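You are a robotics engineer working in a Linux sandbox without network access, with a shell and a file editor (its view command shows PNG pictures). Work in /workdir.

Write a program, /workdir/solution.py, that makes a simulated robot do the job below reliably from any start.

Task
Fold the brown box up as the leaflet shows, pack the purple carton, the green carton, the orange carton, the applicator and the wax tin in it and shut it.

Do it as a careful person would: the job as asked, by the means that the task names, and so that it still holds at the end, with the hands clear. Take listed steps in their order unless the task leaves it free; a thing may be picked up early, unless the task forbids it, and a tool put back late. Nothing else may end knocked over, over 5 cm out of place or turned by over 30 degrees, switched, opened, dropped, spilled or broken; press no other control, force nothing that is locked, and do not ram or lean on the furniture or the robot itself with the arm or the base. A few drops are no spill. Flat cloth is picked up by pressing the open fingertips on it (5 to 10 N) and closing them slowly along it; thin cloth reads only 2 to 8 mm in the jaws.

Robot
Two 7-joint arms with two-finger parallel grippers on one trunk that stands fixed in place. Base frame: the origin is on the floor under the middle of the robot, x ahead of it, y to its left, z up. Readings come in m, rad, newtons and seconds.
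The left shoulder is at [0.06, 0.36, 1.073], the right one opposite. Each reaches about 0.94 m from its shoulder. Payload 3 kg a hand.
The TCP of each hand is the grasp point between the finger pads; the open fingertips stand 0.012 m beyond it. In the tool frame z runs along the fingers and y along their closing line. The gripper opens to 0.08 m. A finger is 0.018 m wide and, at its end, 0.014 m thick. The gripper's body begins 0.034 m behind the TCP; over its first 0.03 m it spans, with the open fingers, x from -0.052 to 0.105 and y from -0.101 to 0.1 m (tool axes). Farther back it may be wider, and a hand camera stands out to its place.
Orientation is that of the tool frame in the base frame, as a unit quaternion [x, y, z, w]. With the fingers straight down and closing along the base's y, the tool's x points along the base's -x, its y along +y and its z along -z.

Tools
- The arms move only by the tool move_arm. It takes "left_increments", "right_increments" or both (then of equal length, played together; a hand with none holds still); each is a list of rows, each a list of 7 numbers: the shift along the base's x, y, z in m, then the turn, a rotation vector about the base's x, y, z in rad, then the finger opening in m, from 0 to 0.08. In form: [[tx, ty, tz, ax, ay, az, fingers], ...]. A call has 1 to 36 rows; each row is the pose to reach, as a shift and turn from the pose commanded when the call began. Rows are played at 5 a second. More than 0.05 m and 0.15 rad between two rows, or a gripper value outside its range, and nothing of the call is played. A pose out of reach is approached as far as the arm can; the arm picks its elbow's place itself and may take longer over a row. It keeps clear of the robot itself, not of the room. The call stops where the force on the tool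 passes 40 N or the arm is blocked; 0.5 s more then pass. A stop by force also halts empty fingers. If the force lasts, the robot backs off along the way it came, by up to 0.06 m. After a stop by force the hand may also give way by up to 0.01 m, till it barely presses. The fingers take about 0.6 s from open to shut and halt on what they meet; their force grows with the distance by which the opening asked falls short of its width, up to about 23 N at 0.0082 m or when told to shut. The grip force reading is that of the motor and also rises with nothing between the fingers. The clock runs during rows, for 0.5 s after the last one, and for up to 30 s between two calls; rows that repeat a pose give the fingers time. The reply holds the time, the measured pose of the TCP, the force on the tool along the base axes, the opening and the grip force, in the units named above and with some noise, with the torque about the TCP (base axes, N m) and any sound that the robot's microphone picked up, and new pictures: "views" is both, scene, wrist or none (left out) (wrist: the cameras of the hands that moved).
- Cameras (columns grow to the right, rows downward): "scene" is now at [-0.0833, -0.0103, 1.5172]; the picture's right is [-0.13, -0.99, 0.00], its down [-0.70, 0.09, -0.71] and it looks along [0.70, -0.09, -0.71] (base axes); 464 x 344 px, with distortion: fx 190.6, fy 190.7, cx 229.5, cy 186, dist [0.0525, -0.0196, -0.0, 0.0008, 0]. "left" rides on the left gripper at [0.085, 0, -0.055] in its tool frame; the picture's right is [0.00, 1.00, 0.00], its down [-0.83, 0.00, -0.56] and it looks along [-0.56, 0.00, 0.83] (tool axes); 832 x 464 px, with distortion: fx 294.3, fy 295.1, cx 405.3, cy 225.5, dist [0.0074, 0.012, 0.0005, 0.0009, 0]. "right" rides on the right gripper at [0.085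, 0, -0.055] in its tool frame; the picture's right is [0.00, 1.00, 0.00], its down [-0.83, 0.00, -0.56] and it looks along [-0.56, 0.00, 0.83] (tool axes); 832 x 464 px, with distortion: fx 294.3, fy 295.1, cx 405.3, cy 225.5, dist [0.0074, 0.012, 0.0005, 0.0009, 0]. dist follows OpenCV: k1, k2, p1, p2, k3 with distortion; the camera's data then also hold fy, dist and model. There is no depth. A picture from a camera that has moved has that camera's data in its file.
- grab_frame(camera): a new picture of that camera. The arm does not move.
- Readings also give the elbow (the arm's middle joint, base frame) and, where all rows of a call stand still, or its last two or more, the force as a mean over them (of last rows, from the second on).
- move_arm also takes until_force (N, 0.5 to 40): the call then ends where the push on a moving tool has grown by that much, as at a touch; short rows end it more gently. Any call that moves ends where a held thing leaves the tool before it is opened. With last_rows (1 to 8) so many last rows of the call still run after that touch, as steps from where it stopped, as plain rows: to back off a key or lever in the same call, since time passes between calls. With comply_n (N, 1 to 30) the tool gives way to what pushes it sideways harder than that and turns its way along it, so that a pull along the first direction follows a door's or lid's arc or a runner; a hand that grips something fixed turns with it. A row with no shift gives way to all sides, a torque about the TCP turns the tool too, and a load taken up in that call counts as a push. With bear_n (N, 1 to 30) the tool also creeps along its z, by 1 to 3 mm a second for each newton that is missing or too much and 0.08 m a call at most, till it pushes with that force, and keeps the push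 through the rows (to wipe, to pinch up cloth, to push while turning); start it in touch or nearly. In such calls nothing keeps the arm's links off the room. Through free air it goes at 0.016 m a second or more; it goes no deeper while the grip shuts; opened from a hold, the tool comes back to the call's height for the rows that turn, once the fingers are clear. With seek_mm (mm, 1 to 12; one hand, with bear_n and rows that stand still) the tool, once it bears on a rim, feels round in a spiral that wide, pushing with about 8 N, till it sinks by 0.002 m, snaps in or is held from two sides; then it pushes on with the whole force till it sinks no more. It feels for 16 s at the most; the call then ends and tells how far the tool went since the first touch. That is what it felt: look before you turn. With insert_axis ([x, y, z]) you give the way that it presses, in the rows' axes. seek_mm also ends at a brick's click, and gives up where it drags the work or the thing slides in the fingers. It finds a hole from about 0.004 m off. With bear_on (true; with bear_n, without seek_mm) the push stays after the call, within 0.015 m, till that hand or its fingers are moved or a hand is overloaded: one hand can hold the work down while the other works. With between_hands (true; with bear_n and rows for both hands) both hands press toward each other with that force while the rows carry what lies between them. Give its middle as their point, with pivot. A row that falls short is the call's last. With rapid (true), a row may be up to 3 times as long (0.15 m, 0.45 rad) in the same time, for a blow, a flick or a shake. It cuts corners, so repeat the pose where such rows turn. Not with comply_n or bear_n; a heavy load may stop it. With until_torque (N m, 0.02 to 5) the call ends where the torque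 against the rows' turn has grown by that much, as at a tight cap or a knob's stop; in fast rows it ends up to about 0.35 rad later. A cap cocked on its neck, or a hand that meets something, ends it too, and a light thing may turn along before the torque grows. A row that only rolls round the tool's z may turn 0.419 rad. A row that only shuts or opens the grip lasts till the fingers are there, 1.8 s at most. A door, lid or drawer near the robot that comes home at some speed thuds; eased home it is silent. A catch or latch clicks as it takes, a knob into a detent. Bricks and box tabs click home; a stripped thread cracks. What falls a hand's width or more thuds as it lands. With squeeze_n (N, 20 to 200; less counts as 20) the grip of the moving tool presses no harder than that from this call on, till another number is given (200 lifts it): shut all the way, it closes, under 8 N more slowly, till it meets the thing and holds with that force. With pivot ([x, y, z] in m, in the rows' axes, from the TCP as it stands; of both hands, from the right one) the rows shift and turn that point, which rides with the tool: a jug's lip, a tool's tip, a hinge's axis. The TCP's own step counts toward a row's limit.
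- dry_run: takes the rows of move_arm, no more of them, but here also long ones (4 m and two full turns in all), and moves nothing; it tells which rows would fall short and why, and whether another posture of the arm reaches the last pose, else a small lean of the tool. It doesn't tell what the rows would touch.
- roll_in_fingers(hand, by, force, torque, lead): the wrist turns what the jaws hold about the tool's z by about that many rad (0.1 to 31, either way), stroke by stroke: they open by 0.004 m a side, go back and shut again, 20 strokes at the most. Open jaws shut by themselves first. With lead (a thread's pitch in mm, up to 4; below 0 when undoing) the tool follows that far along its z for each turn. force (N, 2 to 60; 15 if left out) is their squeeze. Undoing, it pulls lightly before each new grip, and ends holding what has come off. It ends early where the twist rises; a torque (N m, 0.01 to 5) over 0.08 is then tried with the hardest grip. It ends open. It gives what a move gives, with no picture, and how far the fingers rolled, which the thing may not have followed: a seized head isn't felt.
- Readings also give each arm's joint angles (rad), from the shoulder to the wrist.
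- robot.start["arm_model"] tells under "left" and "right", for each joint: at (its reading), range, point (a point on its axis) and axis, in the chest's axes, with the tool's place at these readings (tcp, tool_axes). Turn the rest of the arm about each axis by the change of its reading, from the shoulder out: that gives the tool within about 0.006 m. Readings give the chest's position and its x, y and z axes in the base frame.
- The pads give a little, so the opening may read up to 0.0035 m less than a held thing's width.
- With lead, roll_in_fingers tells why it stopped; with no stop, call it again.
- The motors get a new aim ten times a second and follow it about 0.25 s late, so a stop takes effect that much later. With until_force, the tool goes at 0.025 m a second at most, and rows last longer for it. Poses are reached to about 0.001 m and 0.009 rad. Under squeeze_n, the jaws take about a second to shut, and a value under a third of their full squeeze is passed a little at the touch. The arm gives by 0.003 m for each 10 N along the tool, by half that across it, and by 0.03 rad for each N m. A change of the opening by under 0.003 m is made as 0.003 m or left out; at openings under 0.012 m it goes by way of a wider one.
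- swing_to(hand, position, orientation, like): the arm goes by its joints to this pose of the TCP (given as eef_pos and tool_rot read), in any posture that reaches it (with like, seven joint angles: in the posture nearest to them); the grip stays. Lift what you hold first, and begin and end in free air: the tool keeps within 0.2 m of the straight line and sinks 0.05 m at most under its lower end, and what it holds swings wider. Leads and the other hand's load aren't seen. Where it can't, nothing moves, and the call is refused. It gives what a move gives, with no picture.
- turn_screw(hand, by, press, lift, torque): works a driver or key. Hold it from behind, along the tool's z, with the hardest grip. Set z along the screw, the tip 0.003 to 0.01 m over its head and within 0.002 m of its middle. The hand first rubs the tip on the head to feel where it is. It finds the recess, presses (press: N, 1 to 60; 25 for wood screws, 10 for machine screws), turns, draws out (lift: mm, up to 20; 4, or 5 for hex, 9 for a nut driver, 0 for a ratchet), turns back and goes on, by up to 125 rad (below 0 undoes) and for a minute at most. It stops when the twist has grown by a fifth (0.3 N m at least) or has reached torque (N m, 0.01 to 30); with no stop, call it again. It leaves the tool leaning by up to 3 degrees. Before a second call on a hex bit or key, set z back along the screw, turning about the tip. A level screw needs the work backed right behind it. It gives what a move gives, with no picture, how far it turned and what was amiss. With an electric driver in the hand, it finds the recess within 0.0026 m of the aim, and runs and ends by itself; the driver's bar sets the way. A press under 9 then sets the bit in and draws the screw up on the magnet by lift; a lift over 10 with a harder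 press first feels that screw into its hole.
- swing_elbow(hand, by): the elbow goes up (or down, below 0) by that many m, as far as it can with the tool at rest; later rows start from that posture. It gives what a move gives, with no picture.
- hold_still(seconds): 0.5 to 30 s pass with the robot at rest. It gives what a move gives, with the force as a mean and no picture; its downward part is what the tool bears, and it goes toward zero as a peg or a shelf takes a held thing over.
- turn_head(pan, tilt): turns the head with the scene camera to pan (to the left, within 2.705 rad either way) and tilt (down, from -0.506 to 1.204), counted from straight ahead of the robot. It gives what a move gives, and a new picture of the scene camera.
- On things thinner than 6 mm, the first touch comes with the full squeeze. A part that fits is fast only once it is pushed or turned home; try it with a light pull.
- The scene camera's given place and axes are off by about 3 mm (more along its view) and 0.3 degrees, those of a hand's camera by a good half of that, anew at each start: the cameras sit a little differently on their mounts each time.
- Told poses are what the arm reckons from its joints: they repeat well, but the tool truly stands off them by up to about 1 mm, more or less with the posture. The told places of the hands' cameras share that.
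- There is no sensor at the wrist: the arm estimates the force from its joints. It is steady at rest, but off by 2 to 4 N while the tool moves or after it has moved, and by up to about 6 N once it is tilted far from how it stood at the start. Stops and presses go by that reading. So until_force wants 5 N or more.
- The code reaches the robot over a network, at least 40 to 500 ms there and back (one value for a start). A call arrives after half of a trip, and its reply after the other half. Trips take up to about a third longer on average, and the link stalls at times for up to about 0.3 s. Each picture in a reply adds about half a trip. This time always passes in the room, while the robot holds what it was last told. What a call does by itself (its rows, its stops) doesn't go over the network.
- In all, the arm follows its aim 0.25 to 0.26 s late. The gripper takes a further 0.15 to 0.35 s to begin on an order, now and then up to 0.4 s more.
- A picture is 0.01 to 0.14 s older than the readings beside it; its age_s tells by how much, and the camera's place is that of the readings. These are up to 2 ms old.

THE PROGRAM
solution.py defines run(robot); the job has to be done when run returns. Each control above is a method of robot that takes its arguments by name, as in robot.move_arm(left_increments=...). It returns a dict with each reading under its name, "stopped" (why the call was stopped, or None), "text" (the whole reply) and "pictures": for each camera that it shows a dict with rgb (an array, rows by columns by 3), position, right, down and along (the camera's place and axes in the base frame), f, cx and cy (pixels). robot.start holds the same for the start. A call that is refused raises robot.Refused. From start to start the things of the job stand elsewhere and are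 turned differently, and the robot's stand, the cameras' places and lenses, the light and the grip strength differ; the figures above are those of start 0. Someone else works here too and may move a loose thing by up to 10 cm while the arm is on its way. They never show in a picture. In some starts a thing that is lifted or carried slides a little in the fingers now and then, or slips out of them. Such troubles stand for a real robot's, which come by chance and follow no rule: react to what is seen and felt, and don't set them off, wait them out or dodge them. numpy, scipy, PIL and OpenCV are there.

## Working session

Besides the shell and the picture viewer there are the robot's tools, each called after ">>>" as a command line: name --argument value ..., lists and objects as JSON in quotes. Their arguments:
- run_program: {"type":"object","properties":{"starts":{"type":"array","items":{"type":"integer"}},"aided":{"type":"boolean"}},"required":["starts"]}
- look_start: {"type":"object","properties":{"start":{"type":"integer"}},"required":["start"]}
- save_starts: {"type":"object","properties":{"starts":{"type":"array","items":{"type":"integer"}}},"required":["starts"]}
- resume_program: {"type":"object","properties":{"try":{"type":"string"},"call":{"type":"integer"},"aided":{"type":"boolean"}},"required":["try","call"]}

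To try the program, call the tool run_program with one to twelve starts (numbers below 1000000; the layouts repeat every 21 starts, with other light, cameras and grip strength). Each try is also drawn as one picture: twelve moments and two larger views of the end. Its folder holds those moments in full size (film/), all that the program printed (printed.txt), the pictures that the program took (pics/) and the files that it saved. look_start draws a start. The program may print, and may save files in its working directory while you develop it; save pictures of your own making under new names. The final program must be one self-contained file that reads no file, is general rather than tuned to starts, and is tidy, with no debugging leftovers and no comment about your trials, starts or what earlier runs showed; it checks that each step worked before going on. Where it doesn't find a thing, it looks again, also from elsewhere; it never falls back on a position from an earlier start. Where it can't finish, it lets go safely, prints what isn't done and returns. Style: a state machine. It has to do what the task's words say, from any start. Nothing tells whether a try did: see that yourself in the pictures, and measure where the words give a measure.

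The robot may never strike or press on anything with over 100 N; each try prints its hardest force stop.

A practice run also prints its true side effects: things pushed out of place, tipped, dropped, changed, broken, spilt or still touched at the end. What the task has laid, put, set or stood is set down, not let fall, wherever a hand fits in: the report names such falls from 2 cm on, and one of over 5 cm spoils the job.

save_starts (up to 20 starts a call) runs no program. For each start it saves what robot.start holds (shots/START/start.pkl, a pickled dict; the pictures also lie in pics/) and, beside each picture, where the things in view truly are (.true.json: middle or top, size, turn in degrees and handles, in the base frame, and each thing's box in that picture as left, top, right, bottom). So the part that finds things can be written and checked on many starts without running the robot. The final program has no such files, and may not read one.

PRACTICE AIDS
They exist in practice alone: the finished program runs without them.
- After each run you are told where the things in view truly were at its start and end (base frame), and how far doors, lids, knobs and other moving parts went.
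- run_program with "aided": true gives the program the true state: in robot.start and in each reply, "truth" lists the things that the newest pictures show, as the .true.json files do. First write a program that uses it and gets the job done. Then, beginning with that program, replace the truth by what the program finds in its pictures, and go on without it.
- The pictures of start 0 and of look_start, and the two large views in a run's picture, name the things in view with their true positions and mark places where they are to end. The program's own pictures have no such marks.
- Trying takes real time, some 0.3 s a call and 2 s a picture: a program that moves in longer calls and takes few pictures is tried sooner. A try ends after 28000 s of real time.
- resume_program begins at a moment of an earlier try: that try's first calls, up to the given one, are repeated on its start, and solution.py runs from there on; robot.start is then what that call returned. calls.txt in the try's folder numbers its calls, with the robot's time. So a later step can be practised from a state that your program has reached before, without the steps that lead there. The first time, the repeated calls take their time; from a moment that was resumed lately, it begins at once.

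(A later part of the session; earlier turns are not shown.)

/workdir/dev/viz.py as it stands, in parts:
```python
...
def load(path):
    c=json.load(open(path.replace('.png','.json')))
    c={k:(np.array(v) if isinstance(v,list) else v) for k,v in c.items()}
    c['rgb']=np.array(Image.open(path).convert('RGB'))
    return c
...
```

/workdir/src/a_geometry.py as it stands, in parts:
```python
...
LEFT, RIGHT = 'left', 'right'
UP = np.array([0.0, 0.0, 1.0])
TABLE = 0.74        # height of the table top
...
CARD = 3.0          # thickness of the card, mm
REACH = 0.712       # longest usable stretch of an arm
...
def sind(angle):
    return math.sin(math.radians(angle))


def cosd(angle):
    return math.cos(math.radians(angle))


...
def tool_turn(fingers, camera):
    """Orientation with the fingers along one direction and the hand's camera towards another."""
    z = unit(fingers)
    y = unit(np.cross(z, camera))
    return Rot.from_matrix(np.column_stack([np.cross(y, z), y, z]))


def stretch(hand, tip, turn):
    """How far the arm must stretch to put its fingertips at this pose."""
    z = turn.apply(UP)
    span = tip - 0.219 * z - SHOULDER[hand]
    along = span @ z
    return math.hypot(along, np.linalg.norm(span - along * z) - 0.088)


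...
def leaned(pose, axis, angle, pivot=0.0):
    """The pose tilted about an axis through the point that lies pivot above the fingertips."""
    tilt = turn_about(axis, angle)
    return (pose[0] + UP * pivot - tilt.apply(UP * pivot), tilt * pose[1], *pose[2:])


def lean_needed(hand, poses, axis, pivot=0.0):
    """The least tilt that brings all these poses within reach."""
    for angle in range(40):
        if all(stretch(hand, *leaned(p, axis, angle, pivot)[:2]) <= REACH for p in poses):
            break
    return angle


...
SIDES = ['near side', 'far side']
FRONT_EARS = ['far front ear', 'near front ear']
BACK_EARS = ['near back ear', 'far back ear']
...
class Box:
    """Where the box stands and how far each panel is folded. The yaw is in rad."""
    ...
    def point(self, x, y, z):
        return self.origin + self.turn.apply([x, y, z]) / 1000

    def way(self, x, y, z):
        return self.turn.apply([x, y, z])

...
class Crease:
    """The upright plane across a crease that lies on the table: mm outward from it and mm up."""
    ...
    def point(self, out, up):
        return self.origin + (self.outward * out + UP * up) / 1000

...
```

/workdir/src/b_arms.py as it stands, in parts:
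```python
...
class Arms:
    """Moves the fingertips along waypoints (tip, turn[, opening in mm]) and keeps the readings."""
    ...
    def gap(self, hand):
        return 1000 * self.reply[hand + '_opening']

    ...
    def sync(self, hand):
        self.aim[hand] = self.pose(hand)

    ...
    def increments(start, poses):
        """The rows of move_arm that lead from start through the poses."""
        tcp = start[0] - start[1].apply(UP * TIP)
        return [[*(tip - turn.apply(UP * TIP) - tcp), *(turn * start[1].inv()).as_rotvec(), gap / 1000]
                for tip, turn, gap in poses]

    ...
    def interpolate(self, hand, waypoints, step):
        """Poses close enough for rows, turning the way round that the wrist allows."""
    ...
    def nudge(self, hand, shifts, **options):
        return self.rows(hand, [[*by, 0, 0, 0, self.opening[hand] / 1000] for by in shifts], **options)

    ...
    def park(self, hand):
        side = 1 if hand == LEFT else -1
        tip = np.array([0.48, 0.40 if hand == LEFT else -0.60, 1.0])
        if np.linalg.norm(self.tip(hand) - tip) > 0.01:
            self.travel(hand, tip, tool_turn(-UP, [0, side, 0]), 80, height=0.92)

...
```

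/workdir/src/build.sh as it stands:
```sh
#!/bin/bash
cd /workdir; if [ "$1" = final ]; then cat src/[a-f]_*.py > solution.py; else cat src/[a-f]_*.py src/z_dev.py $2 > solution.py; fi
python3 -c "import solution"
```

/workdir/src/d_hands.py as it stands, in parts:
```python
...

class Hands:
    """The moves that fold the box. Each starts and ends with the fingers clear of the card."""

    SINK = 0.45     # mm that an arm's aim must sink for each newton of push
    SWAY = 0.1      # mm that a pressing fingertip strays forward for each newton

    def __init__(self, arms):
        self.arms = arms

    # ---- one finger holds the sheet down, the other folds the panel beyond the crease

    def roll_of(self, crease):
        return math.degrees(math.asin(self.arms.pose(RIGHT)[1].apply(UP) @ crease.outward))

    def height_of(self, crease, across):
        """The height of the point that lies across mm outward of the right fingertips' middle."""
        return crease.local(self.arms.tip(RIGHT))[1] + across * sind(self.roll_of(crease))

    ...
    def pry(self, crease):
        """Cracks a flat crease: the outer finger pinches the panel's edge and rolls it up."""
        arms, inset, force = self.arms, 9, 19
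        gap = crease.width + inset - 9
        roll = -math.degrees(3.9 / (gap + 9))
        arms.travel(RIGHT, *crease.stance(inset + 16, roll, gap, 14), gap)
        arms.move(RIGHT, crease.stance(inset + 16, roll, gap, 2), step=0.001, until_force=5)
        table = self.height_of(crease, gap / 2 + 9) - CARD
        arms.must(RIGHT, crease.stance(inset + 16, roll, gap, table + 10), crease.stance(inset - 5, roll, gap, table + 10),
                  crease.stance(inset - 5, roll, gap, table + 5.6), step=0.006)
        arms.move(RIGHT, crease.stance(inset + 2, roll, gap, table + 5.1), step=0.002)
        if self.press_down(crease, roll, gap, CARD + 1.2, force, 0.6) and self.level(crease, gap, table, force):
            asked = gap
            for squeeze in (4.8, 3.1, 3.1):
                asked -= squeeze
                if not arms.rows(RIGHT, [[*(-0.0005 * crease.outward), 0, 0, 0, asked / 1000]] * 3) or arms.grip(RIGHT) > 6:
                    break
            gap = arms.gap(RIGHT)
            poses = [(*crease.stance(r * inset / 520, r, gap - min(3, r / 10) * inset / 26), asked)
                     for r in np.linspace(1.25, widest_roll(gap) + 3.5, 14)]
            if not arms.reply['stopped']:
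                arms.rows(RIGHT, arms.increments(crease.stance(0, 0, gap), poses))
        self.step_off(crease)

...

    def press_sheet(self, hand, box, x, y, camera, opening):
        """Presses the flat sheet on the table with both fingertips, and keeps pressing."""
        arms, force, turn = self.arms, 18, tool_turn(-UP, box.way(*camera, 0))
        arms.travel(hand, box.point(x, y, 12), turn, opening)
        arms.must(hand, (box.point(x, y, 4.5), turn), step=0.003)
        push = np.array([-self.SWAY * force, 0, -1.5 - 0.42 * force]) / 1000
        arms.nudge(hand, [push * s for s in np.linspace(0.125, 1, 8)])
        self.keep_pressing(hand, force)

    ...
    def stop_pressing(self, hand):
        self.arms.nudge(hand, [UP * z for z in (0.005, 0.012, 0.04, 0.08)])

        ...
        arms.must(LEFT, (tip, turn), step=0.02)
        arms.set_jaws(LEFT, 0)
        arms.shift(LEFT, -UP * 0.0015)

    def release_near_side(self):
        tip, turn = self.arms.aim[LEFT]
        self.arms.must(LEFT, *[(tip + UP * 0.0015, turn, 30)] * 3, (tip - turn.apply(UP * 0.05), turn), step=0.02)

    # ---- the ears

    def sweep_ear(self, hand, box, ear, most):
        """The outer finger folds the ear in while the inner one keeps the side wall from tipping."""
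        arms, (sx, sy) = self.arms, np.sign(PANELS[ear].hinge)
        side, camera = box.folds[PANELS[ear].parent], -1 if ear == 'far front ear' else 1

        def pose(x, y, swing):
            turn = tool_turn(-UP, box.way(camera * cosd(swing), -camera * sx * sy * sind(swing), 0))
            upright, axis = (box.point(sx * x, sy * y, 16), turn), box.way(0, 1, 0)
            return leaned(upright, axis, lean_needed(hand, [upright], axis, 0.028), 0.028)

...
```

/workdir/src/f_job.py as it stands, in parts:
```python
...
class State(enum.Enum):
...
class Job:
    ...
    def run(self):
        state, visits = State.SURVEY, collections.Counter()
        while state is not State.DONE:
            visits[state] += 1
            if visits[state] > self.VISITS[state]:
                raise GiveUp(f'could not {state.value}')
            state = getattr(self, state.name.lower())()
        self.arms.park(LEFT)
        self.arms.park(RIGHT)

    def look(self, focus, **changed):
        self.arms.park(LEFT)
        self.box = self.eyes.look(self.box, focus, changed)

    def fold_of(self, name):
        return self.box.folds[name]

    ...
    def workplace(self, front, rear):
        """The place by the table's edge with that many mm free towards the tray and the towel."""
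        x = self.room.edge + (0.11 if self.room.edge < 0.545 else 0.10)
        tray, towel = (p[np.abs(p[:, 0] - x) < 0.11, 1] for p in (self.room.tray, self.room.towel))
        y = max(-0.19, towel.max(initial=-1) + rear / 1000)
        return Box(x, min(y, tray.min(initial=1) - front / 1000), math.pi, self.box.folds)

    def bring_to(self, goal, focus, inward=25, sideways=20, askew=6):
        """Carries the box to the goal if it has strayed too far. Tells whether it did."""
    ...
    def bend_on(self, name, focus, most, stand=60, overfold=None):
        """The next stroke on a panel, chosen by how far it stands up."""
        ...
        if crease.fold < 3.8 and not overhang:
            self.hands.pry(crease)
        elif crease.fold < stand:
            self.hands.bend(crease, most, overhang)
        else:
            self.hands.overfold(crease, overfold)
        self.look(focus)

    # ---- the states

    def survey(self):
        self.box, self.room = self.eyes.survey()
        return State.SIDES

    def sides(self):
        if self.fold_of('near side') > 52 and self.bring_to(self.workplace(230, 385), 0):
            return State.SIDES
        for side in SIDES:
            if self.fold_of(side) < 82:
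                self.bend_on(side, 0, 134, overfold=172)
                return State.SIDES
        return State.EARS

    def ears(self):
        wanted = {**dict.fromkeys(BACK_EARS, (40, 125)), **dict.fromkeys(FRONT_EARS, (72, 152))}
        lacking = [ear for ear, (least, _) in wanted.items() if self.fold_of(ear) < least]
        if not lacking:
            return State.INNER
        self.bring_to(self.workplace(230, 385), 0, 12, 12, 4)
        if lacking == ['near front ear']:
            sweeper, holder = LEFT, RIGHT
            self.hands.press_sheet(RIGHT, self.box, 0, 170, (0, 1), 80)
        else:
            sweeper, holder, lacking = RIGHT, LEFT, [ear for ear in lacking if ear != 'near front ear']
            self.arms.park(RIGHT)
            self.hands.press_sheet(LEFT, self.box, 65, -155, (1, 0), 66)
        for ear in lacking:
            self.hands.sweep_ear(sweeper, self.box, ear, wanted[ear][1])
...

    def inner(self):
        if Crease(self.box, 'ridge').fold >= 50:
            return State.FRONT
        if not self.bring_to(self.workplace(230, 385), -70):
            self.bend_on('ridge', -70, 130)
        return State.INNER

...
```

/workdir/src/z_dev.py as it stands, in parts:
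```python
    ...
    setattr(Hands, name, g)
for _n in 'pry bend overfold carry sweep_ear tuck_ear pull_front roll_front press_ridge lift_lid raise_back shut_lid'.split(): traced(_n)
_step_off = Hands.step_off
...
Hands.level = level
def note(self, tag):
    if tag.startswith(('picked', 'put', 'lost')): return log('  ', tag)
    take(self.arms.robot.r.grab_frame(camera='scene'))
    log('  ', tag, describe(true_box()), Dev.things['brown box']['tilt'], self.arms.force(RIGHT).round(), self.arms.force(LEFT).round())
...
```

```bash
cd /workdir; cat dev/mock.py; cat dev/m.py; cat dev/c.py; sed -n 1,60p runs/066_start0/log.txt | cut -c1-150
```

```text
"""kinematic dry run of every move: python errors, row limits, reach"""
import sys,pickle,math,numpy as np,importlib.util
from scipy.spatial.transform import Rotation as Rot
src=''.join(open(f'/workdir/src/{f}').read() for f in sorted(__import__('os').listdir('/workdir/src')) if f[0] in 'abcde' and f.endswith('.py'))
S=type(sys)('S'); exec(src,S.__dict__)
class Mock:
    Refused=KeyError
    def __init__(s):
        s.start=pickle.load(open('/workdir/shots/5/start.pkl','rb')); s.st=dict(s.start); s.worst={}; s.rows=0
    def move_arm(s,views,**kw):
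        for h in ('left','right'):
            rows=kw.get(h+'_increments')
            if rows is None: continue
            p0=np.array(s.st[h+'_eef_pos']); R0=Rot.from_quat(s.st[h+'_tool_rot']); pp,Rp=p0,R0
            assert len(rows)<=36
            for r in rows:
                p=p0+r[:3]; R=Rot.from_rotvec(r[3:6])*R0
                assert np.linalg.norm(p-pp)<=.05 and (R*Rp.inv()).magnitude()<=.15 and 0<=r[6]<=.08,(r,np.linalg.norm(p-pp))
                pp,Rp=p,R; s.worst[h]=max(s.worst.get(h,0),S.stretch(h,p+R.apply([0,0,.012]),R))
            s.rows+=len(rows)
            s.st=dict(s.st); s.st[h+'_eef_pos']=p; s.st[h+'_tool_rot']=R.as_quat(); s.st[h+'_opening']=r[6]; s.st[h+'_force']=[0,0,18.]
        return s.st
    def grab_frame(s,camera): return s.start
for x,y in ((.63,-.19),(.63,-.31),(.668,-.30),(.63,-.15)):
    m=Mock(); A=S.Arms(m); H=S.Hands(A); E=S.Eyes(A); out=[]
    def B(**f):
        b=S.Box(x,y,math.pi); b.folds.update({k.replace('_',' '):v for k,v in f.items()}); return b
    def t(n,f,*a):
        m.worst={}; f(*a); w={h[0]:round(v,3) for h,v in m.worst.items() if v>.705}
        if w: out.append(f'{n} {w}')
    up=dict(near_side=88,far_side=88)
    for f in (-70,0,220): t(f'look{f}',lambda:[E.view_box(B(),f,s) for s in ((0,1),(1,0),(-1,0))])
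    for n in ('near side','far side','ridge','flap','far wing'):
        t('pry '+n,H.pry,S.Crease(B(),n))
        for s in (8,29): t('bend '+n,H.bend,S.Crease(B(**{n:s}),n),134)
        t('over '+n,H.overfold,S.Crease(B(**{n:72}),n),172)
    t('carry',H.carry,B(**up),B(**up))
    t('hold',H.press_sheet,'left',B(),65,-155,(1,0),66)
    for e in ('near back ear','far back ear','far front ear'): t(e,H.sweep_ear,'right',B(**up),e,150)
    t('rfe',H.sweep_ear,'left',B(**up),'near front ear',150)
    t('palm',H.press_back_ears,B()); t('pull',H.pull_front,B(ridge=68)); t('roll',H.roll_front,B(ridge=60,front=40)); t('ridge',H.press_ridge,B())
    t('grip',H.grip_near_side,B(),-30,18); t('tuck',H.tuck_ear,B(far_back_ear=55),'far back ear'); t('lift',H.lift_lid,B(flap=97)); t('raise',H.raise_back,B(back=16))
    t('shut',H.shut_lid,B(back=33))
    print(x,y,m.rows,out)
#!/usr/bin/env python3
"""montage: m.py run idx_cam ... (rot 180 for wrist)"""
import sys, glob
from PIL import Image, ImageDraw
run=glob.glob(f'/workdir/runs/{sys.argv[1]}_*')[0]
args=sys.argv[2:]
sc=1.0; cols=2
fs=[]
for a in args:
    if a.startswith('s='): sc=float(a[2:])
    elif a.startswith('c='): cols=int(a[2:])
    else: fs+=sorted(glob.glob(f'{run}/pics/{a}*.png'))
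W,H=int(832*sc),int(464*sc)
M=Image.new('RGB',(W*min(cols,len(fs)),H*((len(fs)+cols-1)//cols)))
for i,f in enumerate(fs):
    m=Image.open(f).convert('RGB')
    if 'scene' in f:
        w,h=m.size; m=m.crop((w*0.2,h*0.25,w*0.85,h*0.25+w*0.65*464/832))
    else: m=m.rotate(180)
    m=m.resize((W,H),Image.LANCZOS); ImageDraw.Draw(m).text((4,4),f.split('/')[-1],fill=(255,0,0))
    M.paste(m,((i%cols)*W,(i//cols)*H))
M.save('/workdir/tmp/a.png')
#!/usr/bin/env python3
"""c.py RUN t0 t1 -> calls with end time and duration"""
import sys,glob
run=glob.glob(f'/workdir/runs/{sys.argv[1]}_*')[0]
L=[l.split() for l in open(run+'/calls.txt')]; p=0; out=[]
for l in L:
    t=float(l[1])
    if float(sys.argv[2])<=t<=float(sys.argv[3]): out.append(f"{l[0]}:{t:.0f}(+{t-p:.1f}{'' if l[3]=='move_arm' else ' '+l[3]})")
    p=t
print(' '.join(out))
    2    box (0.702,-0.223,-4.1) 
   36    box (0.702,-0.223,-4.1) 
   36 room edge 0.516 tray [0.584 0.02 ] [0.928 0.258] towel [ 0.588 -0.898] [ 0.798 -0.676]
   36 pry fold 0 w 53 call 17
   54    level table 0.22 roll -2.43 high 0.67 F 20 e 32
   60    end roll 30.9 inset 11.9 gap 45.6 grip 0 F 3,22
   70    box (0.709,-0.224,-4.7) 
   70 pry fold 0 w 53 call 33
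   83    level table 0.67 roll -2.18 high 0.13 F 18 e 39
   93    end roll 32.7 inset 12.8 gap 46.7 grip 0 F -1,20
  103    box (0.715,-0.224,-5.0) RS=6
  103 bend 134 fold 6 w 53 call 46
  121    end roll 31.8 inset 39.9 gap 67.5 grip 1 F 4,21
  133    box (0.719,-0.224,-5.2) RS=27
  133 bend 134 fold 27 w 53 call 56
  148    end roll 26.7 inset 41.6 gap 20.5 grip 0 F 3,22
  159    box (0.753,-0.231,-7.4) RS=69
  159 carry call 66
  182    box (0.626,-0.189,+0.0) 
  182 overfold 172 fold 69 w 53 call 76
  196    STOP stopped in row 26 (right hand): the force on the tool passed its limit at 4
  196    end roll 12.8 inset 60.4 gap 18.9 grip 2 F 1,10
  206    box (0.668,-0.193,-3.4) RS=78 RFE=-6 RBE=-6
  206 carry call 86
  225    box (0.625,-0.190,-0.3) 
  225 overfold 172 fold 78 w 53 call 96
  240    STOP stopped in row 16 (right hand): the force on the tool passed its limit at 4
  240    end roll 28.2 inset 66.6 gap 35.9 grip 2 F 1,6
  250    box (0.645,-0.193,-2.2) 
  250 overfold 172 fold 78 w 53 call 107
  262    STOP stopped in row 14 (right hand): the force on the tool passed its limit at 4
  262    end roll 29.1 inset 67.1 gap 44.3 grip 0 F 2,6
  273    box (0.688,-0.198,-5.1) 
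  273 carry call 117
  292    box (0.625,-0.190,+0.1) 
  292 overfold 172 fold 78 w 53 call 127
  305    STOP stopped in row 16 (right hand): the force on the tool passed its limit at 4
  305    end roll 28.7 inset 64.5 gap 36.2 grip 1 F -0,8
  315    box (0.664,-0.195,-2.8) 
  315 carry call 137
  334    box (0.626,-0.190,+0.2) 
  334 overfold 172 fold 78 w 53 call 147
  348    STOP stopped in row 24 (right hand): the force on the tool passed its limit at 4
  348    end roll 15.1 inset 63.4 gap 22.1 grip 1 F 1,8
  358    box (0.651,-0.194,-1.9) RS=82 RFE=-10 RBE=-10
  358 carry call 157
  377    box (0.626,-0.190,+0.0) 
  377 overfold 172 fold 82 w 53 call 167
  388    STOP stopped in row 4 (right hand): the force on the tool passed its limit at 40
  388    end roll 24.1 inset 69.3 gap 71.3 grip 0 F 0,7
  399    box (0.652,-0.193,-2.6) 
  399 carry call 178
  418    box (0.626,-0.190,+0.2) 
  418 overfold 172 fold 82 w 53 call 188
  429    STOP stopped in row 3 (right hand): the force on the tool passed its limit at 40
  429    end roll 22.8 inset 70.2 gap 77.0 grip 0 F -0,3
  440    box (0.650,-0.192,-1.9) 
  440 overfold 172 fold 82 w 53 call 199
  454    STOP stopped in row 23 (right hand): the force on the tool passed its limit at 4
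  454    end roll 13.7 inset 67.7 gap 21.9 grip 2 F 1,8
```

```bash
cd /workdir; cat tmp/room.py | head -40; cat dev/viz.py; python3 - <<'E'
import json,glob
for s in range(20):
    for f in sorted(glob.glob(f'shots/{s}/pics/*scene*.true.json')):
        d=json.load(open(f)); d=d if isinstance(d,list) else d.get('things',d)
        b=[t for t in d if t['name']=='brown box'][0]
        print(s,b['centre'],b['yaw'])
E
```

```text
import json,numpy as np,sys,cv2,glob,math
sys.path.insert(0,'dev'); import viz
res=0.002
for s in range(20):
    T={}
    for f in glob.glob(f'shots/{s}/pics/000_*.true.json'):
        for t in json.load(open(f))['things']: T[t['name']]=t
    c=viz.load(f'shots/{s}/pics/000_scene.png')
    im=viz.ortho(c,[0,0,.74],[0,1,0],[1,0,0],(-.9,.5),(.42,1.1),res).astype(float)
    L=np.log(im+3); a=L[...,0]-L[...,2]
    hsv=cv2.cvtColor(im.astype(np.uint8),cv2.COLOR_RGB2HSV)
    wood=(a>0.3)&(hsv[...,0]<26)&(hsv[...,0]>8)
    g=cv2.GaussianBlur(L.mean(2),(0,0),1); g=np.gradient(g,axis=0)
    pts=[]
    for j in range(100,600,10):
        col=wood[:,j-3:j+4].mean(1)>0.5
        i=next((i for i in range(150) if col[i:i+8].all()),None)
        if i is None: continue
        k=i+np.argmax(g[i:i+16,j-3:j+4].mean(1)); pts.append((-.9+j*res,.42+i*res,.42+k*res))
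    pts=np.array(pts)
    from scipy.stats import theilslopes
    p=theilslopes(pts[:,1],pts[:,0]); q=theilslopes(pts[:,2],pts[:,0])
    b=T['brown box']; cx,cy=b['centre'][:2]; yaw=math.radians(b['yaw'])
    edge=q[1]+q[0]*cy
    tr=T.get('blue goods tray')
    if tr is None:
        pu,wa=np.array(T['purple carton']['centre']),np.array(T['wax tin']['centre']); tr={'centre':(pu+wa)/2,'yaw':T['purple carton']['yaw']}
    ty=math.radians(tr['yaw']); u=np.array([math.cos(ty),math.sin(ty)]); v=np.array([-u[1],u[0]])
    P=np.array([np.array(tr['centre'][:2])+u*i+v*j for i in np.linspace(-.065,.065,14) for j in np.linspace(-.16,.16,33)])
    wx=edge+.11; m=P[:,0]<wx+.11
    teal=(hsv[...,0]>75)&(hsv[...,0]<98)&(hsv[...,1]>70); teal[:int((edge-.42)/res)]=0
    teal=cv2.morphologyEx(teal.astype(np.uint8),cv2.MORPH_OPEN,np.ones((5,5)))
    I,Jj=np.nonzero(teal[:int((wx+.1-.42)/res),:300]); ytow=-.9+Jj.max()*res
    e=cx+0.1545*math.cos(yaw)-(q[1]+q[0]*(cy+.1545*math.sin(yaw)))
    print(s,f"edge {p[1]+p[0]*cy:.3f}/{edge:.3f} slope {math.degrees(q[0]):.1f} box {cx:.3f},{cy:.3f},{(b['yaw'])%360-180:+.0f} e={e*1000:.0f} work x {wx:.3f} y<= {P[m,1].min()-.206:.3f} y>= {ytow+.362:.3f}")
import json, numpy as np, cv2
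from PIL import Image
def load(path):
    c=json.load(open(path.replace('.png','.json')))
    c={k:(np.array(v) if isinstance(v,list) else v) for k,v in c.items()}
    c['rgb']=np.array(Image.open(path).convert('RGB'))
    return c
def project(c,P):
    P=np.asarray(P,float)-c['position']
    z=P@c['along']; x=(P@c['right'])/z; y=(P@c['down'])/z
    k1,k2,p1,p2,k3=c.get('dist',np.zeros(5))
    r2=x*x+y*y; s=1+k1*r2+k2*r2*r2+k3*r2**3
    xd=x*s+2*p1*x*y+p2*(r2+2*x*x); yd=y*s+p1*(r2+2*y*y)+2*p2*x*y
    return np.stack([c['f']*xd+c['cx'],c.get('fy',c['f'])*yd+c['cy']],-1)
def ortho(c,o,ex,ey,xr,yr,res):
    xs=np.arange(xr[0],xr[1],res); ys=np.arange(yr[0],yr[1],res)
    X,Y=np.meshgrid(xs,ys)
    P=np.array(o)+X[...,None]*np.array(ex)+Y[...,None]*np.array(ey)
    uv=project(c,P).astype(np.float32)
    return cv2.remap(c['rgb'],uv[...,0],uv[...,1],cv2.INTER_CUBIC)
0 [0.702, -0.223, 0.741] 176.0
1 [0.668, -0.23, 0.741] 160.0
2 [0.669, -0.187, 0.741] 168.0
3 [0.728, -0.317, 0.741] -173.0
4 [0.723, -0.262, 0.741] -178.0
5 [0.728, -0.324, 0.741] 170.0
6 [0.703, -0.117, 0.741] -164.0
7 [0.719, -0.225, 0.741] -180.0
8 [0.679, -0.132, 0.741] 171.0
9 [0.683, -0.227, 0.741] -171.0
10 [0.669, -0.189, 0.741] 159.0
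11 [0.697, -0.196, 0.741] 165.0
12 [0.678, -0.055, 0.741] -178.0
13 [0.676, -0.224, 0.741] -173.0
14 [0.697, -0.247, 0.741] 157.0
15 [0.701, -0.225, 0.741] 178.0
16 [0.71, -0.213, 0.741] 158.0
17 [0.667, -0.159, 0.741] 168.0
18 [0.691, -0.232, 0.741] -175.0
19 [0.714, -0.244, 0.741] -178.0
```

```bash
cd /workdir; python3 - <<'E'
import re
p='src/d_hands.py'; s=open(p).read()
s=s.replace('''    # ---- the ears
''','''    # ---- the sides

    @staticmethod
    def plan_push(hand, box, side, most):
        """Poses in which closed fingers fold a side wall over, as far as the arm reaches."""
        crease, y = Crease(box, side), -62 * box.way(0, 0.001, 0)

        def pushing(fold, lean):
            radius = np.interp(fold + lean, [85, 95], [53, 44])
            down = np.interp(fold + lean, [85, 95], [9, 0])
            out = radius * cosd(fold) + 1.5 * sind(fold) + 9 * cosd(lean) - down * sind(lean)
            up = 1.5 + radius * sind(fold) - 1.5 * cosd(fold) - 9 * sind(lean) - down * cosd(lean)
            fingers = -sind(lean) * crease.outward - cosd(lean) * UP
            return leaned((crease.point(out, max(up, 7 + 9 * sind(lean))) + y, tool_turn(fingers, crease.outward)),
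                          box.way(1, 0, 0), 0)

        for top in range(most, 90, -5):
            for lean in range(20, 33, 3) if hand == LEFT else [0]:
                path = [pushing(fold, lean) for fold in np.linspace(crease.fold, top, 28)]
                if all(stretch(hand, *pose) <= REACH for pose in path):
                    return top, lean
        return None

    # ---- the ears
''')
open('/tmp/d.py','w').write(s)
E
cat src/a_geometry.py src/b_arms.py /tmp/d.py > tmp/t1.py; cat >> tmp/t1.py <<'E'
import json,glob
for s in range(20):
    d=json.load(open(glob.glob(f'shots/{s}/pics/*scene*.true.json')[0]))['things']
    b=[t for t in d if t['name']=='brown box'][0]
    box=Box(b['centre'][0]+.015,b['centre'][1],math.radians(b['yaw'])); box.folds['near side']=28
    print(s,Hands.plan_push(LEFT,box,'near side',160),end='; ')
for x,y in ((.63,-.19),(.63,-.31),(.668,-.30),(.63,-.15)):
    box=Box(x,y,math.pi); box.folds['near side']=28; box.folds['far side']=28
    print(x,y,Hands.plan_push(LEFT,box,'near side',160),Hands.plan_push(RIGHT,box,'far side',160))
E
python3 tmp/t1.py
```

```text
0 (160, 20); 1 (160, 20); 2 (160, 20); 3 None; 4 (160, 20); 5 (135, 32); 6 (160, 20); 7 (160, 20); 8 (160, 20); 9 (160, 20); 10 (160, 20); 11 (160, 20); 12 (160, 20); 13 (160, 20); 14 (160, 20); 15 (160, 20); 16 (160, 20); 17 (160, 20); 18 (160, 20); 19 (160, 20); 0.63 -0.19 (160, 20) (160, 0)
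0.63 -0.31 (160, 20) (160, 0)
0.668 -0.3 (160, 20) (160, 0)
0.63 -0.15 (160, 20) (160, 0)
```

```bash
cd /workdir; python3 - <<'E'
import re
p='src/d_hands.py'; s=open(p).read()
s=s.replace('''    # ---- the ears
''','''    # ---- the sides

    def push_side(self, hand, box, side, most):
        """Closed fingers fold a side wall over, so far that it springs back to upright."""
        arms, crease, lean = self.arms, Crease(box, side), 24 if hand == LEFT else 0
        turn = tool_turn(-sind(lean) * crease.outward - cosd(lean) * UP, crease.outward)

        def pushing(fold, clear=0.0):
            radius, down = (np.interp(fold + lean, [85, 95], ends) for ends in ([53, 44], [9, 0]))
            out = radius * cosd(fold) + 1.5 * sind(fold) + 9 * cosd(lean) - down * sind(lean)
            up = 1.5 + radius * sind(fold) - 1.5 * cosd(fold) - 9 * sind(lean) - down * cosd(lean)
            return crease.point(out + clear, max(up, 12)) + box.way(0, -0.062, 0), turn

        rest = 0.6 * (most - 14) - 10
        path = [pushing(crease.fold, 12), *map(pushing, np.linspace(crease.fold, most, 30)),
                *map(pushing, np.linspace(most - 12, rest, 6)), pushing(rest, 8)]
        axis = turn.apply([1, 0, 0])
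        beside, *path = (leaned(pose, axis, min(20, lean_needed(hand, path, axis))) for pose in path)
        arms.travel(hand, *beside, 0, height=0.85)
        arms.move(hand, *path[:30])
        arms.must(hand, *path[30:], (path[-1][0] + UP * 0.07, path[-1][1]))

    # ---- the ears
''')
open(p,'w').write(s)
E
cat src/a_geometry.py src/b_arms.py src/d_hands.py > tmp/t1.py; cat >> tmp/t1.py <<'E'
import json,glob
class A:
    def travel(s,h,tip,turn,*a,**k): s.w=stretch(h,tip,turn); s.z=turn.apply(UP)
    def move(s,h,*p): s.w=max(s.w,*[stretch(h,*q) for q in p])
    must=move
a=A()
for s in range(20):
    d=json.load(open(glob.glob(f'shots/{s}/pics/*scene*.true.json')[0]))['things']
    b=[t for t in d if t['name']=='brown box'][0]
    box=Box(b['centre'][0]+.015,b['centre'][1],math.radians(b['yaw'])); box.folds['near side']=28
    Hands(a).push_side(LEFT,box,'near side',160); print(s,round(a.w,3),box.turn.inv().apply(a.z).round(2),end='; ')
E
python3 tmp/t1.py
```

```text
0 0.649 [-0.41  0.   -0.91]; 1 0.625 [-0.41 -0.   -0.91]; 2 0.598 [-0.41  0.   -0.91]; 3 0.711 [-0.39  0.29 -0.87]; 4 0.696 [-0.41 -0.   -0.91]; 5 0.712 [-0.39  0.29 -0.87]; 6 0.601 [-0.41 -0.   -0.91]; 7 0.666 [-0.41 -0.   -0.91]; 8 0.572 [-0.41 -0.   -0.91]; 9 0.654 [-0.41  0.   -0.91]; 10 0.6 [-0.41  0.   -0.91]; 11 0.624 [-0.41  0.   -0.91]; 12 0.53 [-0.41 -0.   -0.91]; 13 0.644 [-0.41  0.   -0.91]; 14 0.658 [-0.41 -0.   -0.91]; 15 0.652 [-0.41  0.   -0.91]; 16 0.645 [-0.41  0.   -0.91]; 17 0.579 [-0.41  0.   -0.91]; 18 0.657 [-0.41  0.   -0.91]; 19 0.677 [-0.41 -0.   -0.91]; 
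```

```bash
cd /workdir; grep -n "sweep_ear\|short\|box (" runs/066_start5/log.txt | tail -12 | cut -c1-200; ls dev tmp | head -80; cat tmp/dry*.py 2>/dev/null | head -50; tail -40 solution.py
```

```text
49:  349    box (0.620,-0.313,-0.9) LS=32
54:  372    box (0.604,-0.313,-0.7) LS=36
56:  389    box (0.632,-0.308,-0.2) 
59:  414    box (0.617,-0.310,+1.5) RS=84 LS=70
62:  432    short right [ 0.702 -0.307  0.841] by 0.008 0.02 stretch 0.556 F [ 2. -0.  0.] ['stroke', 'step_off', 'step_off', 'move'] [-0.412, 0.668, 0.536, 1.827, -0.464, 0.792, -1.223]
63:  439    box (0.609,-0.311,+2.1) LS=82 LFE=-5 LBE=-5
65:  456    box (0.632,-0.308,-0.2) 
66:  469 sweep_ear right near back ear 125 call 226
67:  482 sweep_ear right far back ear 125 call 229
68:  493 sweep_ear right far front ear 152 call 232
69:  500    short right [ 0.708 -0.298  0.756] by 0.079 0.33 stretch 0.571 F [ 0. -1.  1.] ['ears', 'g', 'sweep_ear', 'move'] [-0.628, 1.391, 1.171, 1.484, -1.344, 1.194, -2.033]
70:  506    short left [0.48 0.4  1.  ] by 0.574 1.57 stretch 0.364 F [ 1. -1. -0.] ['park', 'travel', 'must', 'move'] [0.532, 0.768, 0.337, 1.456, -0.284, 0.967, 0.941]
dev:
b.sh
base0.py
base1.py
base2.py
c.py
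exp.py
fold1.py
fold2.py
fold3.py
fold4.py
kin.py
lid.py
m.py
mock.py
pack.py
steps.py
viz.py

tmp:
a.png
all_right.png
all_scene.png
chroma.py
e.py
f.py
fit.py
lay.py
room.py
t1.py
def true_good(name):
    t = Dev.things[name]
    return Good(name, np.array(t['centre']), t['yaw'], GOODS[name])
def find_goods(self):
    self.arms.park(LEFT); self.box = self.eyes.look(self.box, -60, {})
    if any(abs(self.box.local(true_good(n).centre)[:2]).max() > 200 for n in GOODS):
        self.arms.park(RIGHT)
        c = self.room.tray.mean(0)
        self.eyes.view_from(LEFT, np.array([c[0] - 0.13, c[1], TABLE + 0.26]), np.array([1.0, 0, 0]), 30)
        record('goods')
    return [true_good(n) for n in GOODS]
Job.find_goods = find_goods
def see_good(self, hand, good):
    self.arms.picture(hand); record('good', name=good.name)
    return true_good(good.name)
Job.see_good = see_good
_measure = Eyes.measure_room
def measure_room(self, views):
    room = _measure(self, views)
    log(f'room edge {room.edge:.3f} tray {room.tray.min(0)} {room.tray.max(0)} towel {room.towel.min(0)} {room.towel.max(0)}')
    return room
Eyes.measure_room = measure_room
def run(robot):
    take(robot.start); job = Dev.job = Job(Spy(robot))
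    try: job.run(); print('DONE')
    except Exception as e:
        log(traceback.format_exc()[-900:]); print('FAILED', repr(e)[:200])
def run(robot):
    A = Arms(robot); box = Box(0.632, -0.308, math.pi)
    def dry(tag, hand, *way):
        A.sync(hand); p = A.interpolate(hand, way, 0.04)[:36]
        r = robot.dry_run(**{hand + '_increments': np.array(A.increments(A.aim[hand], p)).tolist()})
        print(tag, len(p), r['text'][:420].replace('\n', ' '))
    print(A.reply['right_joint angles'], box.local(A.tip(RIGHT)), box.local(A.tip(LEFT)))
    def backed(s): return box.point(-(85 + 8 * min(1, (42 - s) / 25) + 47 * sind(s)), -(38 + 47 * cosd(s)), 16), tool_turn(-UP, box.way(-cosd(s), sind(s), 0))
    dry('sweep', RIGHT, *map(backed, np.linspace(42, -8, 14)))
    T = tool_turn(-UP, box.way(-1, 0, 0))
    for Y in (-60, 0):
        dry(f'in {Y}', RIGHT, (box.point(-150, Y, 24), T), *[(box.point(x, Y, 24), T) for x in range(-140, 0, 10)])
    print([k for k in robot.dry_run(right_increments=[[0,0,0,0,0,0,0.08]])])
```

```bash
cd /workdir; cat > tmp/x1.py <<'E'
def run(robot):
    A = Arms(robot); box = Box(0.645, -0.308, math.pi); box.origin[2] += 0.02
    def dry(hand, *way):
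        A.sync(hand); p = A.interpolate(hand, way, 0.04)[:36]
        r = robot.dry_run(**{hand + '_increments': np.array(A.increments(A.aim[hand], p)).tolist()})
        return r['text'].replace('\n', ' ')
    def backed(s): return box.point(-(85 + 8 * min(1, (42 - s) / 25) + 47 * sind(s)), -(38 + 47 * cosd(s)), 16), tool_turn(-UP, box.way(-cosd(s), sind(s), 0))
    def pushing(f):
        off = 9 * abs(cosd(f)) + 7 * abs(sind(f)) + 1.5
        return box.point(-(101.5 - 42 * sind(f) + off * cosd(f)), -(41.5 + 42 * cosd(f) + off * sind(f)), 16), tool_turn(-UP, box.way(-1, 0, 0))
    A.park(LEFT); A.travel(RIGHT, *backed(42), 80)
    def cam(a, lean):
        c = box.way(cosd(a), -sind(a), 0)
        return tool_turn(-UP * cosd(lean) - c * sind(lean), c)
    for tag, x, y, turn, g in (('B', 65, -172, cam(0, 0), 34), ('B2', 75, -178, cam(0, 0), 20), ('C', 65, -178, cam(30, 12), 30), ('C2', 65, -178, cam(45, 14), 30), ('E', 68, -188, cam(90, 14), 30),
                               ('D', 101.5, -70, tool_turn(box.way(0, sind(24), -cosd(24)), box.way(0, -1, 0)), 0)):
        try: A.travel(LEFT, box.point(x, y, 3 if tag != 'D' else 32), turn, g)
        except Setback as e: print(tag, e); continue
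        t = dry(RIGHT, *map(backed, np.linspace(42, -8, 14)), *map(pushing, np.linspace(52, 152, 13)))
        print(tag, t[:260])
E
src/build.sh dev tmp/x1.py
```

```text
(no output)
```

>>> run_program --starts '[12]' --aided true

```text
start 12: the program ran to its end; ended at 24 s after 11 calls; force stops 0; side effects: none; picture: runs/068_start12/film.png
truly, at the start (base frame, m): brown box middle [0.678, -0.055, 0.741], turned -178.0 degrees; purple carton middle [0.589, 0.243, 0.757], turned -92.0 degrees; brown box inside top [0.678, -0.057, 0.743], turned -178.0 degrees; green carton middle [0.653, 0.241, 0.753], turned -92.0 degrees; orange carton middle [0.717, 0.238, 0.754], turned -92.0 degrees; applicator middle [0.776, 0.236, 0.755], turned -92.0 degrees; wax tin middle [0.841, 0.233, 0.754], turned -92.0 degrees; brown box right back ear middle [0.554, -0.177, 0.741], turned to 0.0 degrees (shut 90.0, open 0.0); brown box back wall middle [0.682, -0.173, 0.741], turned to -0.0 degrees (shut 90.0, open 0.0); brown box right side middle [0.55, -0.06, 0.741], turned to 0.0 degrees (shut 90.0, open 0.0); brown box right lid wing middle [0.568, -0.294, 0.741], turned to 0.0 degrees (shut 90.0, open 0.0); brown box lid middle [0.686, -0.286, 0.741], turned to 0.0 degrees (shut 90.0, open 0.0); brown box left back ear middle [0.81, -0.168, 0.741], turned to 0.0 degrees (shut 90.0, open 0.0); brown box right front ear middle [0.546, 0.058, 0.741], turned to -0.0 degrees (shut 90.0, open 0.0); brown box left lid wing middle [0.804, -0.286, 0.741], turned to 0.0 degrees (shut 90.0, open 0.0); brown box left side middle [0.806, -0.051, 0.741], turned to 0.0 degrees (shut 90.0, open 0.0)
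truly, at the end (base frame, m): brown box middle [0.678, -0.055, 0.741], turned -178.0 degrees; purple carton middle [0.589, 0.243, 0.757], turned -92.0 degrees; brown box inside top [0.678, -0.057, 0.743], turned -178.0 degrees; green carton middle [0.653, 0.241, 0.753], turned -92.0 degrees; orange carton middle [0.717, 0.238, 0.754], turned -92.0 degrees; applicator middle [0.776, 0.236, 0.755], turned -92.0 degrees; wax tin middle [0.841, 0.233, 0.754], turned -92.0 degrees; brown box left lid wing middle [0.804, -0.286, 0.741], turned to 0.0 degrees (shut 90.0, open 0.0); brown box left back ear middle [0.81, -0.168, 0.741], turned to 0.0 degrees (shut 90.0, open 0.0); brown box lid middle [0.686, -0.286, 0.741], turned to 0.0 degrees (shut 90.0, open 0.0); brown box back wall middle [0.682, -0.173, 0.741], turned to -0.0 degrees (shut 90.0, open 0.0); brown box right back ear middle [0.554, -0.177, 0.741], turned to 0.0 degrees (shut 90.0, open 0.0); brown box right side middle [0.55, -0.06, 0.741], turned to 0.0 degrees (shut 90.0, open 0.0); brown box lid flap middle [0.69, -0.395, 0.741], turned to 0.0 degrees (shut 90.0, open 0.0); brown box left side middle [0.806, -0.051, 0.741], turned to 0.0 degrees (shut 90.0, open 0.0); brown box right lid wing middle [0.568, -0.294, 0.741], turned to 0.0 degrees (shut 90.0, open 0.0)
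truly, parts that move: brown box right back ear turns from 90 (shut) to 0 (open) degrees: 0 at the start, 0 to 0 on the way, 0 at the end; brown box back wall turns from 90 (shut) to 0 (open) degrees: -0 at the start, -0 to -0 on the way, -0 at the end; brown box right side turns from 90 (shut) to 0 (open) degrees: 0 at the start, 0 to 0 on the way, 0 at the end; brown box right lid wing turns from 90 (shut) to 0 (open) degrees: 0 at the start, 0 to 0 on the way, 0 at the end; brown box lid turns from 90 (shut) to 0 (open) degrees: 0 at the start, 0 to 0 on the way, 0 at the end; brown box left back ear turns from 90 (shut) to 0 (open) degrees: 0 at the start, 0 to 0 on the way, 0 at the end; brown box right front ear turns from 90 (shut) to 0 (open) degrees: -0 at the start, -0 to -0 on the way, -0 at the end; brown box left lid wing turns from 90 (shut) to 0 (open) degrees: 0 at the start, 0 to 0 on the way, 0 at the end
B the left hand did not arrive (out of reach)
B2 the left hand did not arrive (out of reach)
C every row is in reach
C2 every row is in reach
E every row is in reach
D the left hand did not arrive (out of reach)
```

```bash
cd /workdir; for r in runs/06[4-6]_*; do echo $r; grep -A3 "pry fold" $r/log.txt | cut -c1-110; done; grep -n "def seat" -A45 dev/fold4.py | head -90
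```

```text
runs/064_start0
runs/064_start5
runs/065_start0
runs/065_start5
runs/066_start0
   36 pry fold 0 w 53 call 17
   54    level table 0.22 roll -2.43 high 0.67 F 20 e 32
   60    end roll 30.9 inset 11.9 gap 45.6 grip 0 F 3,22
   70    box (0.709,-0.224,-4.7) 
   70 pry fold 0 w 53 call 33
   83    level table 0.67 roll -2.18 high 0.13 F 18 e 39
   93    end roll 32.7 inset 12.8 gap 46.7 grip 0 F -1,20
  103    box (0.715,-0.224,-5.0) RS=6
--
  483 pry fold 0 w 53 call 219
  500    level table 0.27 roll -2.35 high 0.66 F 20 e 264
  507    end roll 30.4 inset 11.0 gap 42.9 grip 0 F -3,21
  518    box (0.614,-0.191,+0.9) LS=9
runs/066_start5
   32 pry fold 0 w 53 call 17
   47    level table 0.20 roll -2.26 high 0.47 F 20 e 54
   53    end roll 31.5 inset 11.6 gap 46.0 grip 0 F 1,21
   62    box (0.735,-0.325,-9.9) 
   62 pry fold 1 w 53 call 33
   76    level table 0.45 roll -2.20 high 0.24 F 20 e 61
   82    STOP stopped in row 14 (right hand): the force on the tool passed its limit at 4
   82    end roll 31.6 inset 16.4 gap 58.0 grip 0 F -0,9
--
  266 pry fold 0 w 53 call 129
  282    level table 0.16 roll -2.43 high 0.33 F 21 e 285
  293    end roll 30.8 inset 11.4 gap 46.5 grip 3 F 5,21
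  303    box (0.642,-0.313,-1.5) LS=13
28:def seat(J, H, L, h, n, dz=0.0, push=1.0, d=26):
29-    """inner finger pressing the sheet, outer finger on the table against the panel's edge"""
30-    A = J.A; g = L + d - 9; psi = -math.degrees(3.9 / (g + 9))
31-    A.travel(h, *foot(H, d - 5, psi, g, 10), g / 1000, z=J.zt)
32-    A.go(h, *foot(H, d - 5, psi, g, 0), step=0.001, until_force=5)
33-    table = H.inv(A.tip(h))[1] + (g / 2 + 9) * sind(roll_of(A, h, H))
34-    A.shift(h, -H.u * 0.007 + UP * 0.0006, step=0.002)
35-    ahead = H.u[0]
36-    m = 7
37-    poses = []
38-    for i in range(1, m + 2):
39-        s = min(1, i / m)
40-        poses.append((*foot(H, s * push, psi + s * (0.6 + n * 0.07 - 0.5 * ahead), g, 3 - (1.2 + 0.45 * n) * s), g))
41-    rows = rows_from(foot(H, 0, psi, g), poses)
42-    for i, r in enumerate(rows): r[0] -= 0.0001 * n * min(1, (i + 1) / m)
43-    if not A.rel(h, rows): return None
44-    for i in range(3):
45-        p = roll_of(A, h, H); zb = H.inv(A.tip(h))[1] + g / 2 * sind(p) - table - dz
46-        if J.verbose: print('    seat', state(J, h, H, table))
47-        lack = n - A.force(h)[2]
48-        if abs(zb) < 0.2 and abs(lack) < 4: break
49-        turn = -math.degrees(zb / (g + 9))
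50-        if not A.rel(h, rows_from(foot(H, 0, p, g), [(*foot(H, 0, p + turn * s, g, 3 - 0.4 * lack * s), g) for s in (0.33, 0.67, 1)])): return None
51-    return table
52-def squeeze(J, H, h, psi, first=4.6, want=5.5):
53-    """closes on the edge in steps till the jaws carry a load"""
54-    A = J.A; e = H.u * cosd(psi) + UP * sind(psi); ga = A.open[h] * 1000
55-    for i in range(3):
56-        ga -= first if i == 0 else 3.1
57-        if not A.rel(h, [[*(-e * 0.0005), 0, 0, 0, ga / 1000]] * 3): return None
58-        if A.grip(h) > want: break
59-    return ga
60-def leave(J, H, h):
61-    A = J.A; A.sync(h)
62-    up = min(0.011, 0.003 + 0.0004 * max(A.force(h)[2], 0))
63-    z = A.tip(h)[2] + 0.003
64-    for i in range(3):
65-        if A.rel(h, [[0, 0, v, 0, 0, 0, A.open[h]] for v in (up / 2, up)]) or A.tip(h)[2] > z: break
66-    t, R = A.aim(h); e = R.apply([0, 1, 0]); e *= np.sign(e @ H.u); g0 = A.gap(h) / 1000
67-    way = [(t + e * (g - g0) / 2, R, g) for g in np.linspace(g0, 0.08, 2 + int((0.08 - g0) / 0.01))[1:]]
68-    t = way[-1][0] - R.apply([0, 0, 0.03])
69-    if not A.play({h: way + [(t, R), (t + UP * 0.05, H.R(0))]}, views='wrist'):
70-        A.play({h: [(*way[-1][:2], 0.08), (t, R), (t + UP * 0.05, H.R(0))]}, views='wrist')
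71-    A.sync(h)
72-def lift1(J, H, L, part, h='right'):
73-    A = J.A; d = 9
```

```bash
cd /workdir; python3 - <<'E'
p='src/d_hands.py'; s=open(p).read()
s=s.replace("table = self.height_of(crease, gap / 2 + 9) - CARD\n","table = self.height_of(crease, gap / 2 + 9) - CARD + self.DENT\n")
s=s.replace("""    SWAY = 0.1      # mm that a pressing fingertip strays forward for each newton
""","""    SWAY = 0.1      # mm that a pressing fingertip strays forward for each newton
    DENT = 0.45     # mm that the card gives under a touch
""")
s=s.replace("""        axis = turn.apply([1, 0, 0])
        beside, *path = (leaned(pose, axis, min(20, lean_needed(hand, path, axis))) for pose in path)
""","""        axis = turn.apply([1, 0, 0])
        sway = min(20, lean_needed(hand, path, axis))
        beside, *path = (leaned(pose, axis, sway) for pose in path)
""")
s=s.replace('''    def press_sheet(self, hand, box, x, y, camera, opening):
        """Presses the flat sheet on the table with both fingertips, and keeps pressing."""
        arms, force, turn = self.arms, 18, tool_turn(-UP, box.way(*camera, 0))
        arms.travel(hand, box.point(x, y, 12), turn, opening)
        arms.must(hand, (box.point(x, y, 4.5), turn), step=0.003)
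''','''    def press_sheet(self, box, hold):
        """Presses the flat sheet on the table with both fingertips, and keeps pressing."""
        arms, force, hand, camera = self.arms, 18, hold.hand, box.way(*hold.camera, 0)
        turn = tool_turn(-UP * cosd(hold.lean) - camera * sind(hold.lean), camera)
        arms.travel(hand, box.point(*hold.spot, 14), turn, hold.opening)
        arms.must(hand, (box.point(*hold.spot, 4.5 + 9 * sind(hold.lean)), turn), step=0.003)
''')
s=s.replace('''class Hands:
    """The moves''','''Hold = collections.namedtuple('Hold', 'hand spot camera opening lean')
FRONT_HOLD = Hold(LEFT, (65, -155), (1, 0), 66, 0)
HOLDS = {'near side': Hold(RIGHT, (-40, 20), (-1, 0), 80, 0), 'far side': FRONT_HOLD,
         'near back ear': FRONT_HOLD, 'far back ear': FRONT_HOLD,
         'far front ear': Hold(LEFT, (68, -188), (0, -1), 30, 14),
         'near front ear': Hold(RIGHT, (0, 170), (0, 1), 80, 0)}


class Hands:
    """The moves''')
s=s.replace('''    def note(self, tag):''','''    def retreat(self):
        """Lets go of whatever the hands touch and takes them up."""
        arms = self.arms
        for hand in (RIGHT, LEFT):
            if arms.tip(hand)[2] < TABLE + 0.24:
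                arms.nudge(hand, [UP * 0.002, UP * 0.004])
                tip, turn = arms.pose(hand)
                opening = min(80, arms.gap(hand) + 16)
                back = tip - turn.apply(UP * 0.04)
                arms.move(hand, *[(tip, turn, opening)] * 3, (back, turn), (back + UP * 0.06, turn), step=0.015)

    def note(self, tag):''')
open(p,'w').write(s)

p='src/f_job.py'; s=open(p).read()
s=s.replace("""            state = getattr(self, state.name.lower())()
""","""            try:
                state = getattr(self, state.name.lower())()
            except Setback as setback:
                self.hands.note(f'lost SETBACK {setback}')
                self.hands.retreat()
                self.look(0)
""")
s=s.replace("""    # ---- the states
""","""    def fold_held(self, move, name, most):
        \"\"\"One hand holds the sheet down while the other makes the move.\"\"\"
        hold = HOLDS[name]
        worker = LEFT if hold.hand == RIGHT else RIGHT
        self.arms.park(worker)
        self.hands.press_sheet(self.box, hold)
        move(worker, self.box, name, most)
        self.arms.park(worker)
        self.hands.stop_pressing(hold.hand)
        self.look(0)

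    # ---- the states
""")
a=s.index("        for side in SIDES:\n"); b=s.index("    def inner(self):")
s=s[:a]+'''        for side in SIDES:
            if self.fold_of(side) < 19:
                self.bend_on(side, 0, 66)
            elif self.fold_of(side) < 83:
                self.fold_held(self.hands.push_side, side, 162)
            else:
                continue
            return State.SIDES
        return State.EARS

    def ears(self):
        for ear in BACK_EARS + FRONT_EARS:
            least, most = (40, 125) if ear in BACK_EARS else (72, 152)
            if self.fold_of(ear) < least:
                self.bring_to(self.workplace(230, 385), 0, 12, 12, 4)
                self.fold_held(self.hands.sweep_ear, ear, most)
                return State.EARS
        return State.INNER

'''+s[b:]
open(p,'w').write(s)
p='src/z_dev.py'; s=open(p).read()
s=s.replace("'pry bend overfold carry","'pry bend overfold push_side carry")
open(p,'w').write(s)
E
sed -i "s/t('hold',H.press_sheet,'left',B(),65,-155,(1,0),66)/[t('hold'+k,H.press_sheet,B(),v) for k,v in S.HOLDS.items()]; t('pn',H.push_side,'left',B(near_side=28),'near side',162); t('pf',H.push_side,'right',B(far_side=28),'far side',162)/" dev/mock.py; python3 dev/mock.py; src/build.sh dev
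```

```text
0.63 -0.19 2489 []
0.63 -0.31 2497 ["rfe {'l': 0.712}", "pull {'l': 0.711}", "roll {'l': 0.712}"]
0.668 -0.3 2501 ["pf {'r': 0.706}", "rfe {'l': 0.712}", "pull {'l': 0.711}", "roll {'l': 0.711}"]
0.63 -0.15 2489 ["pf {'r': 0.707}"]
```

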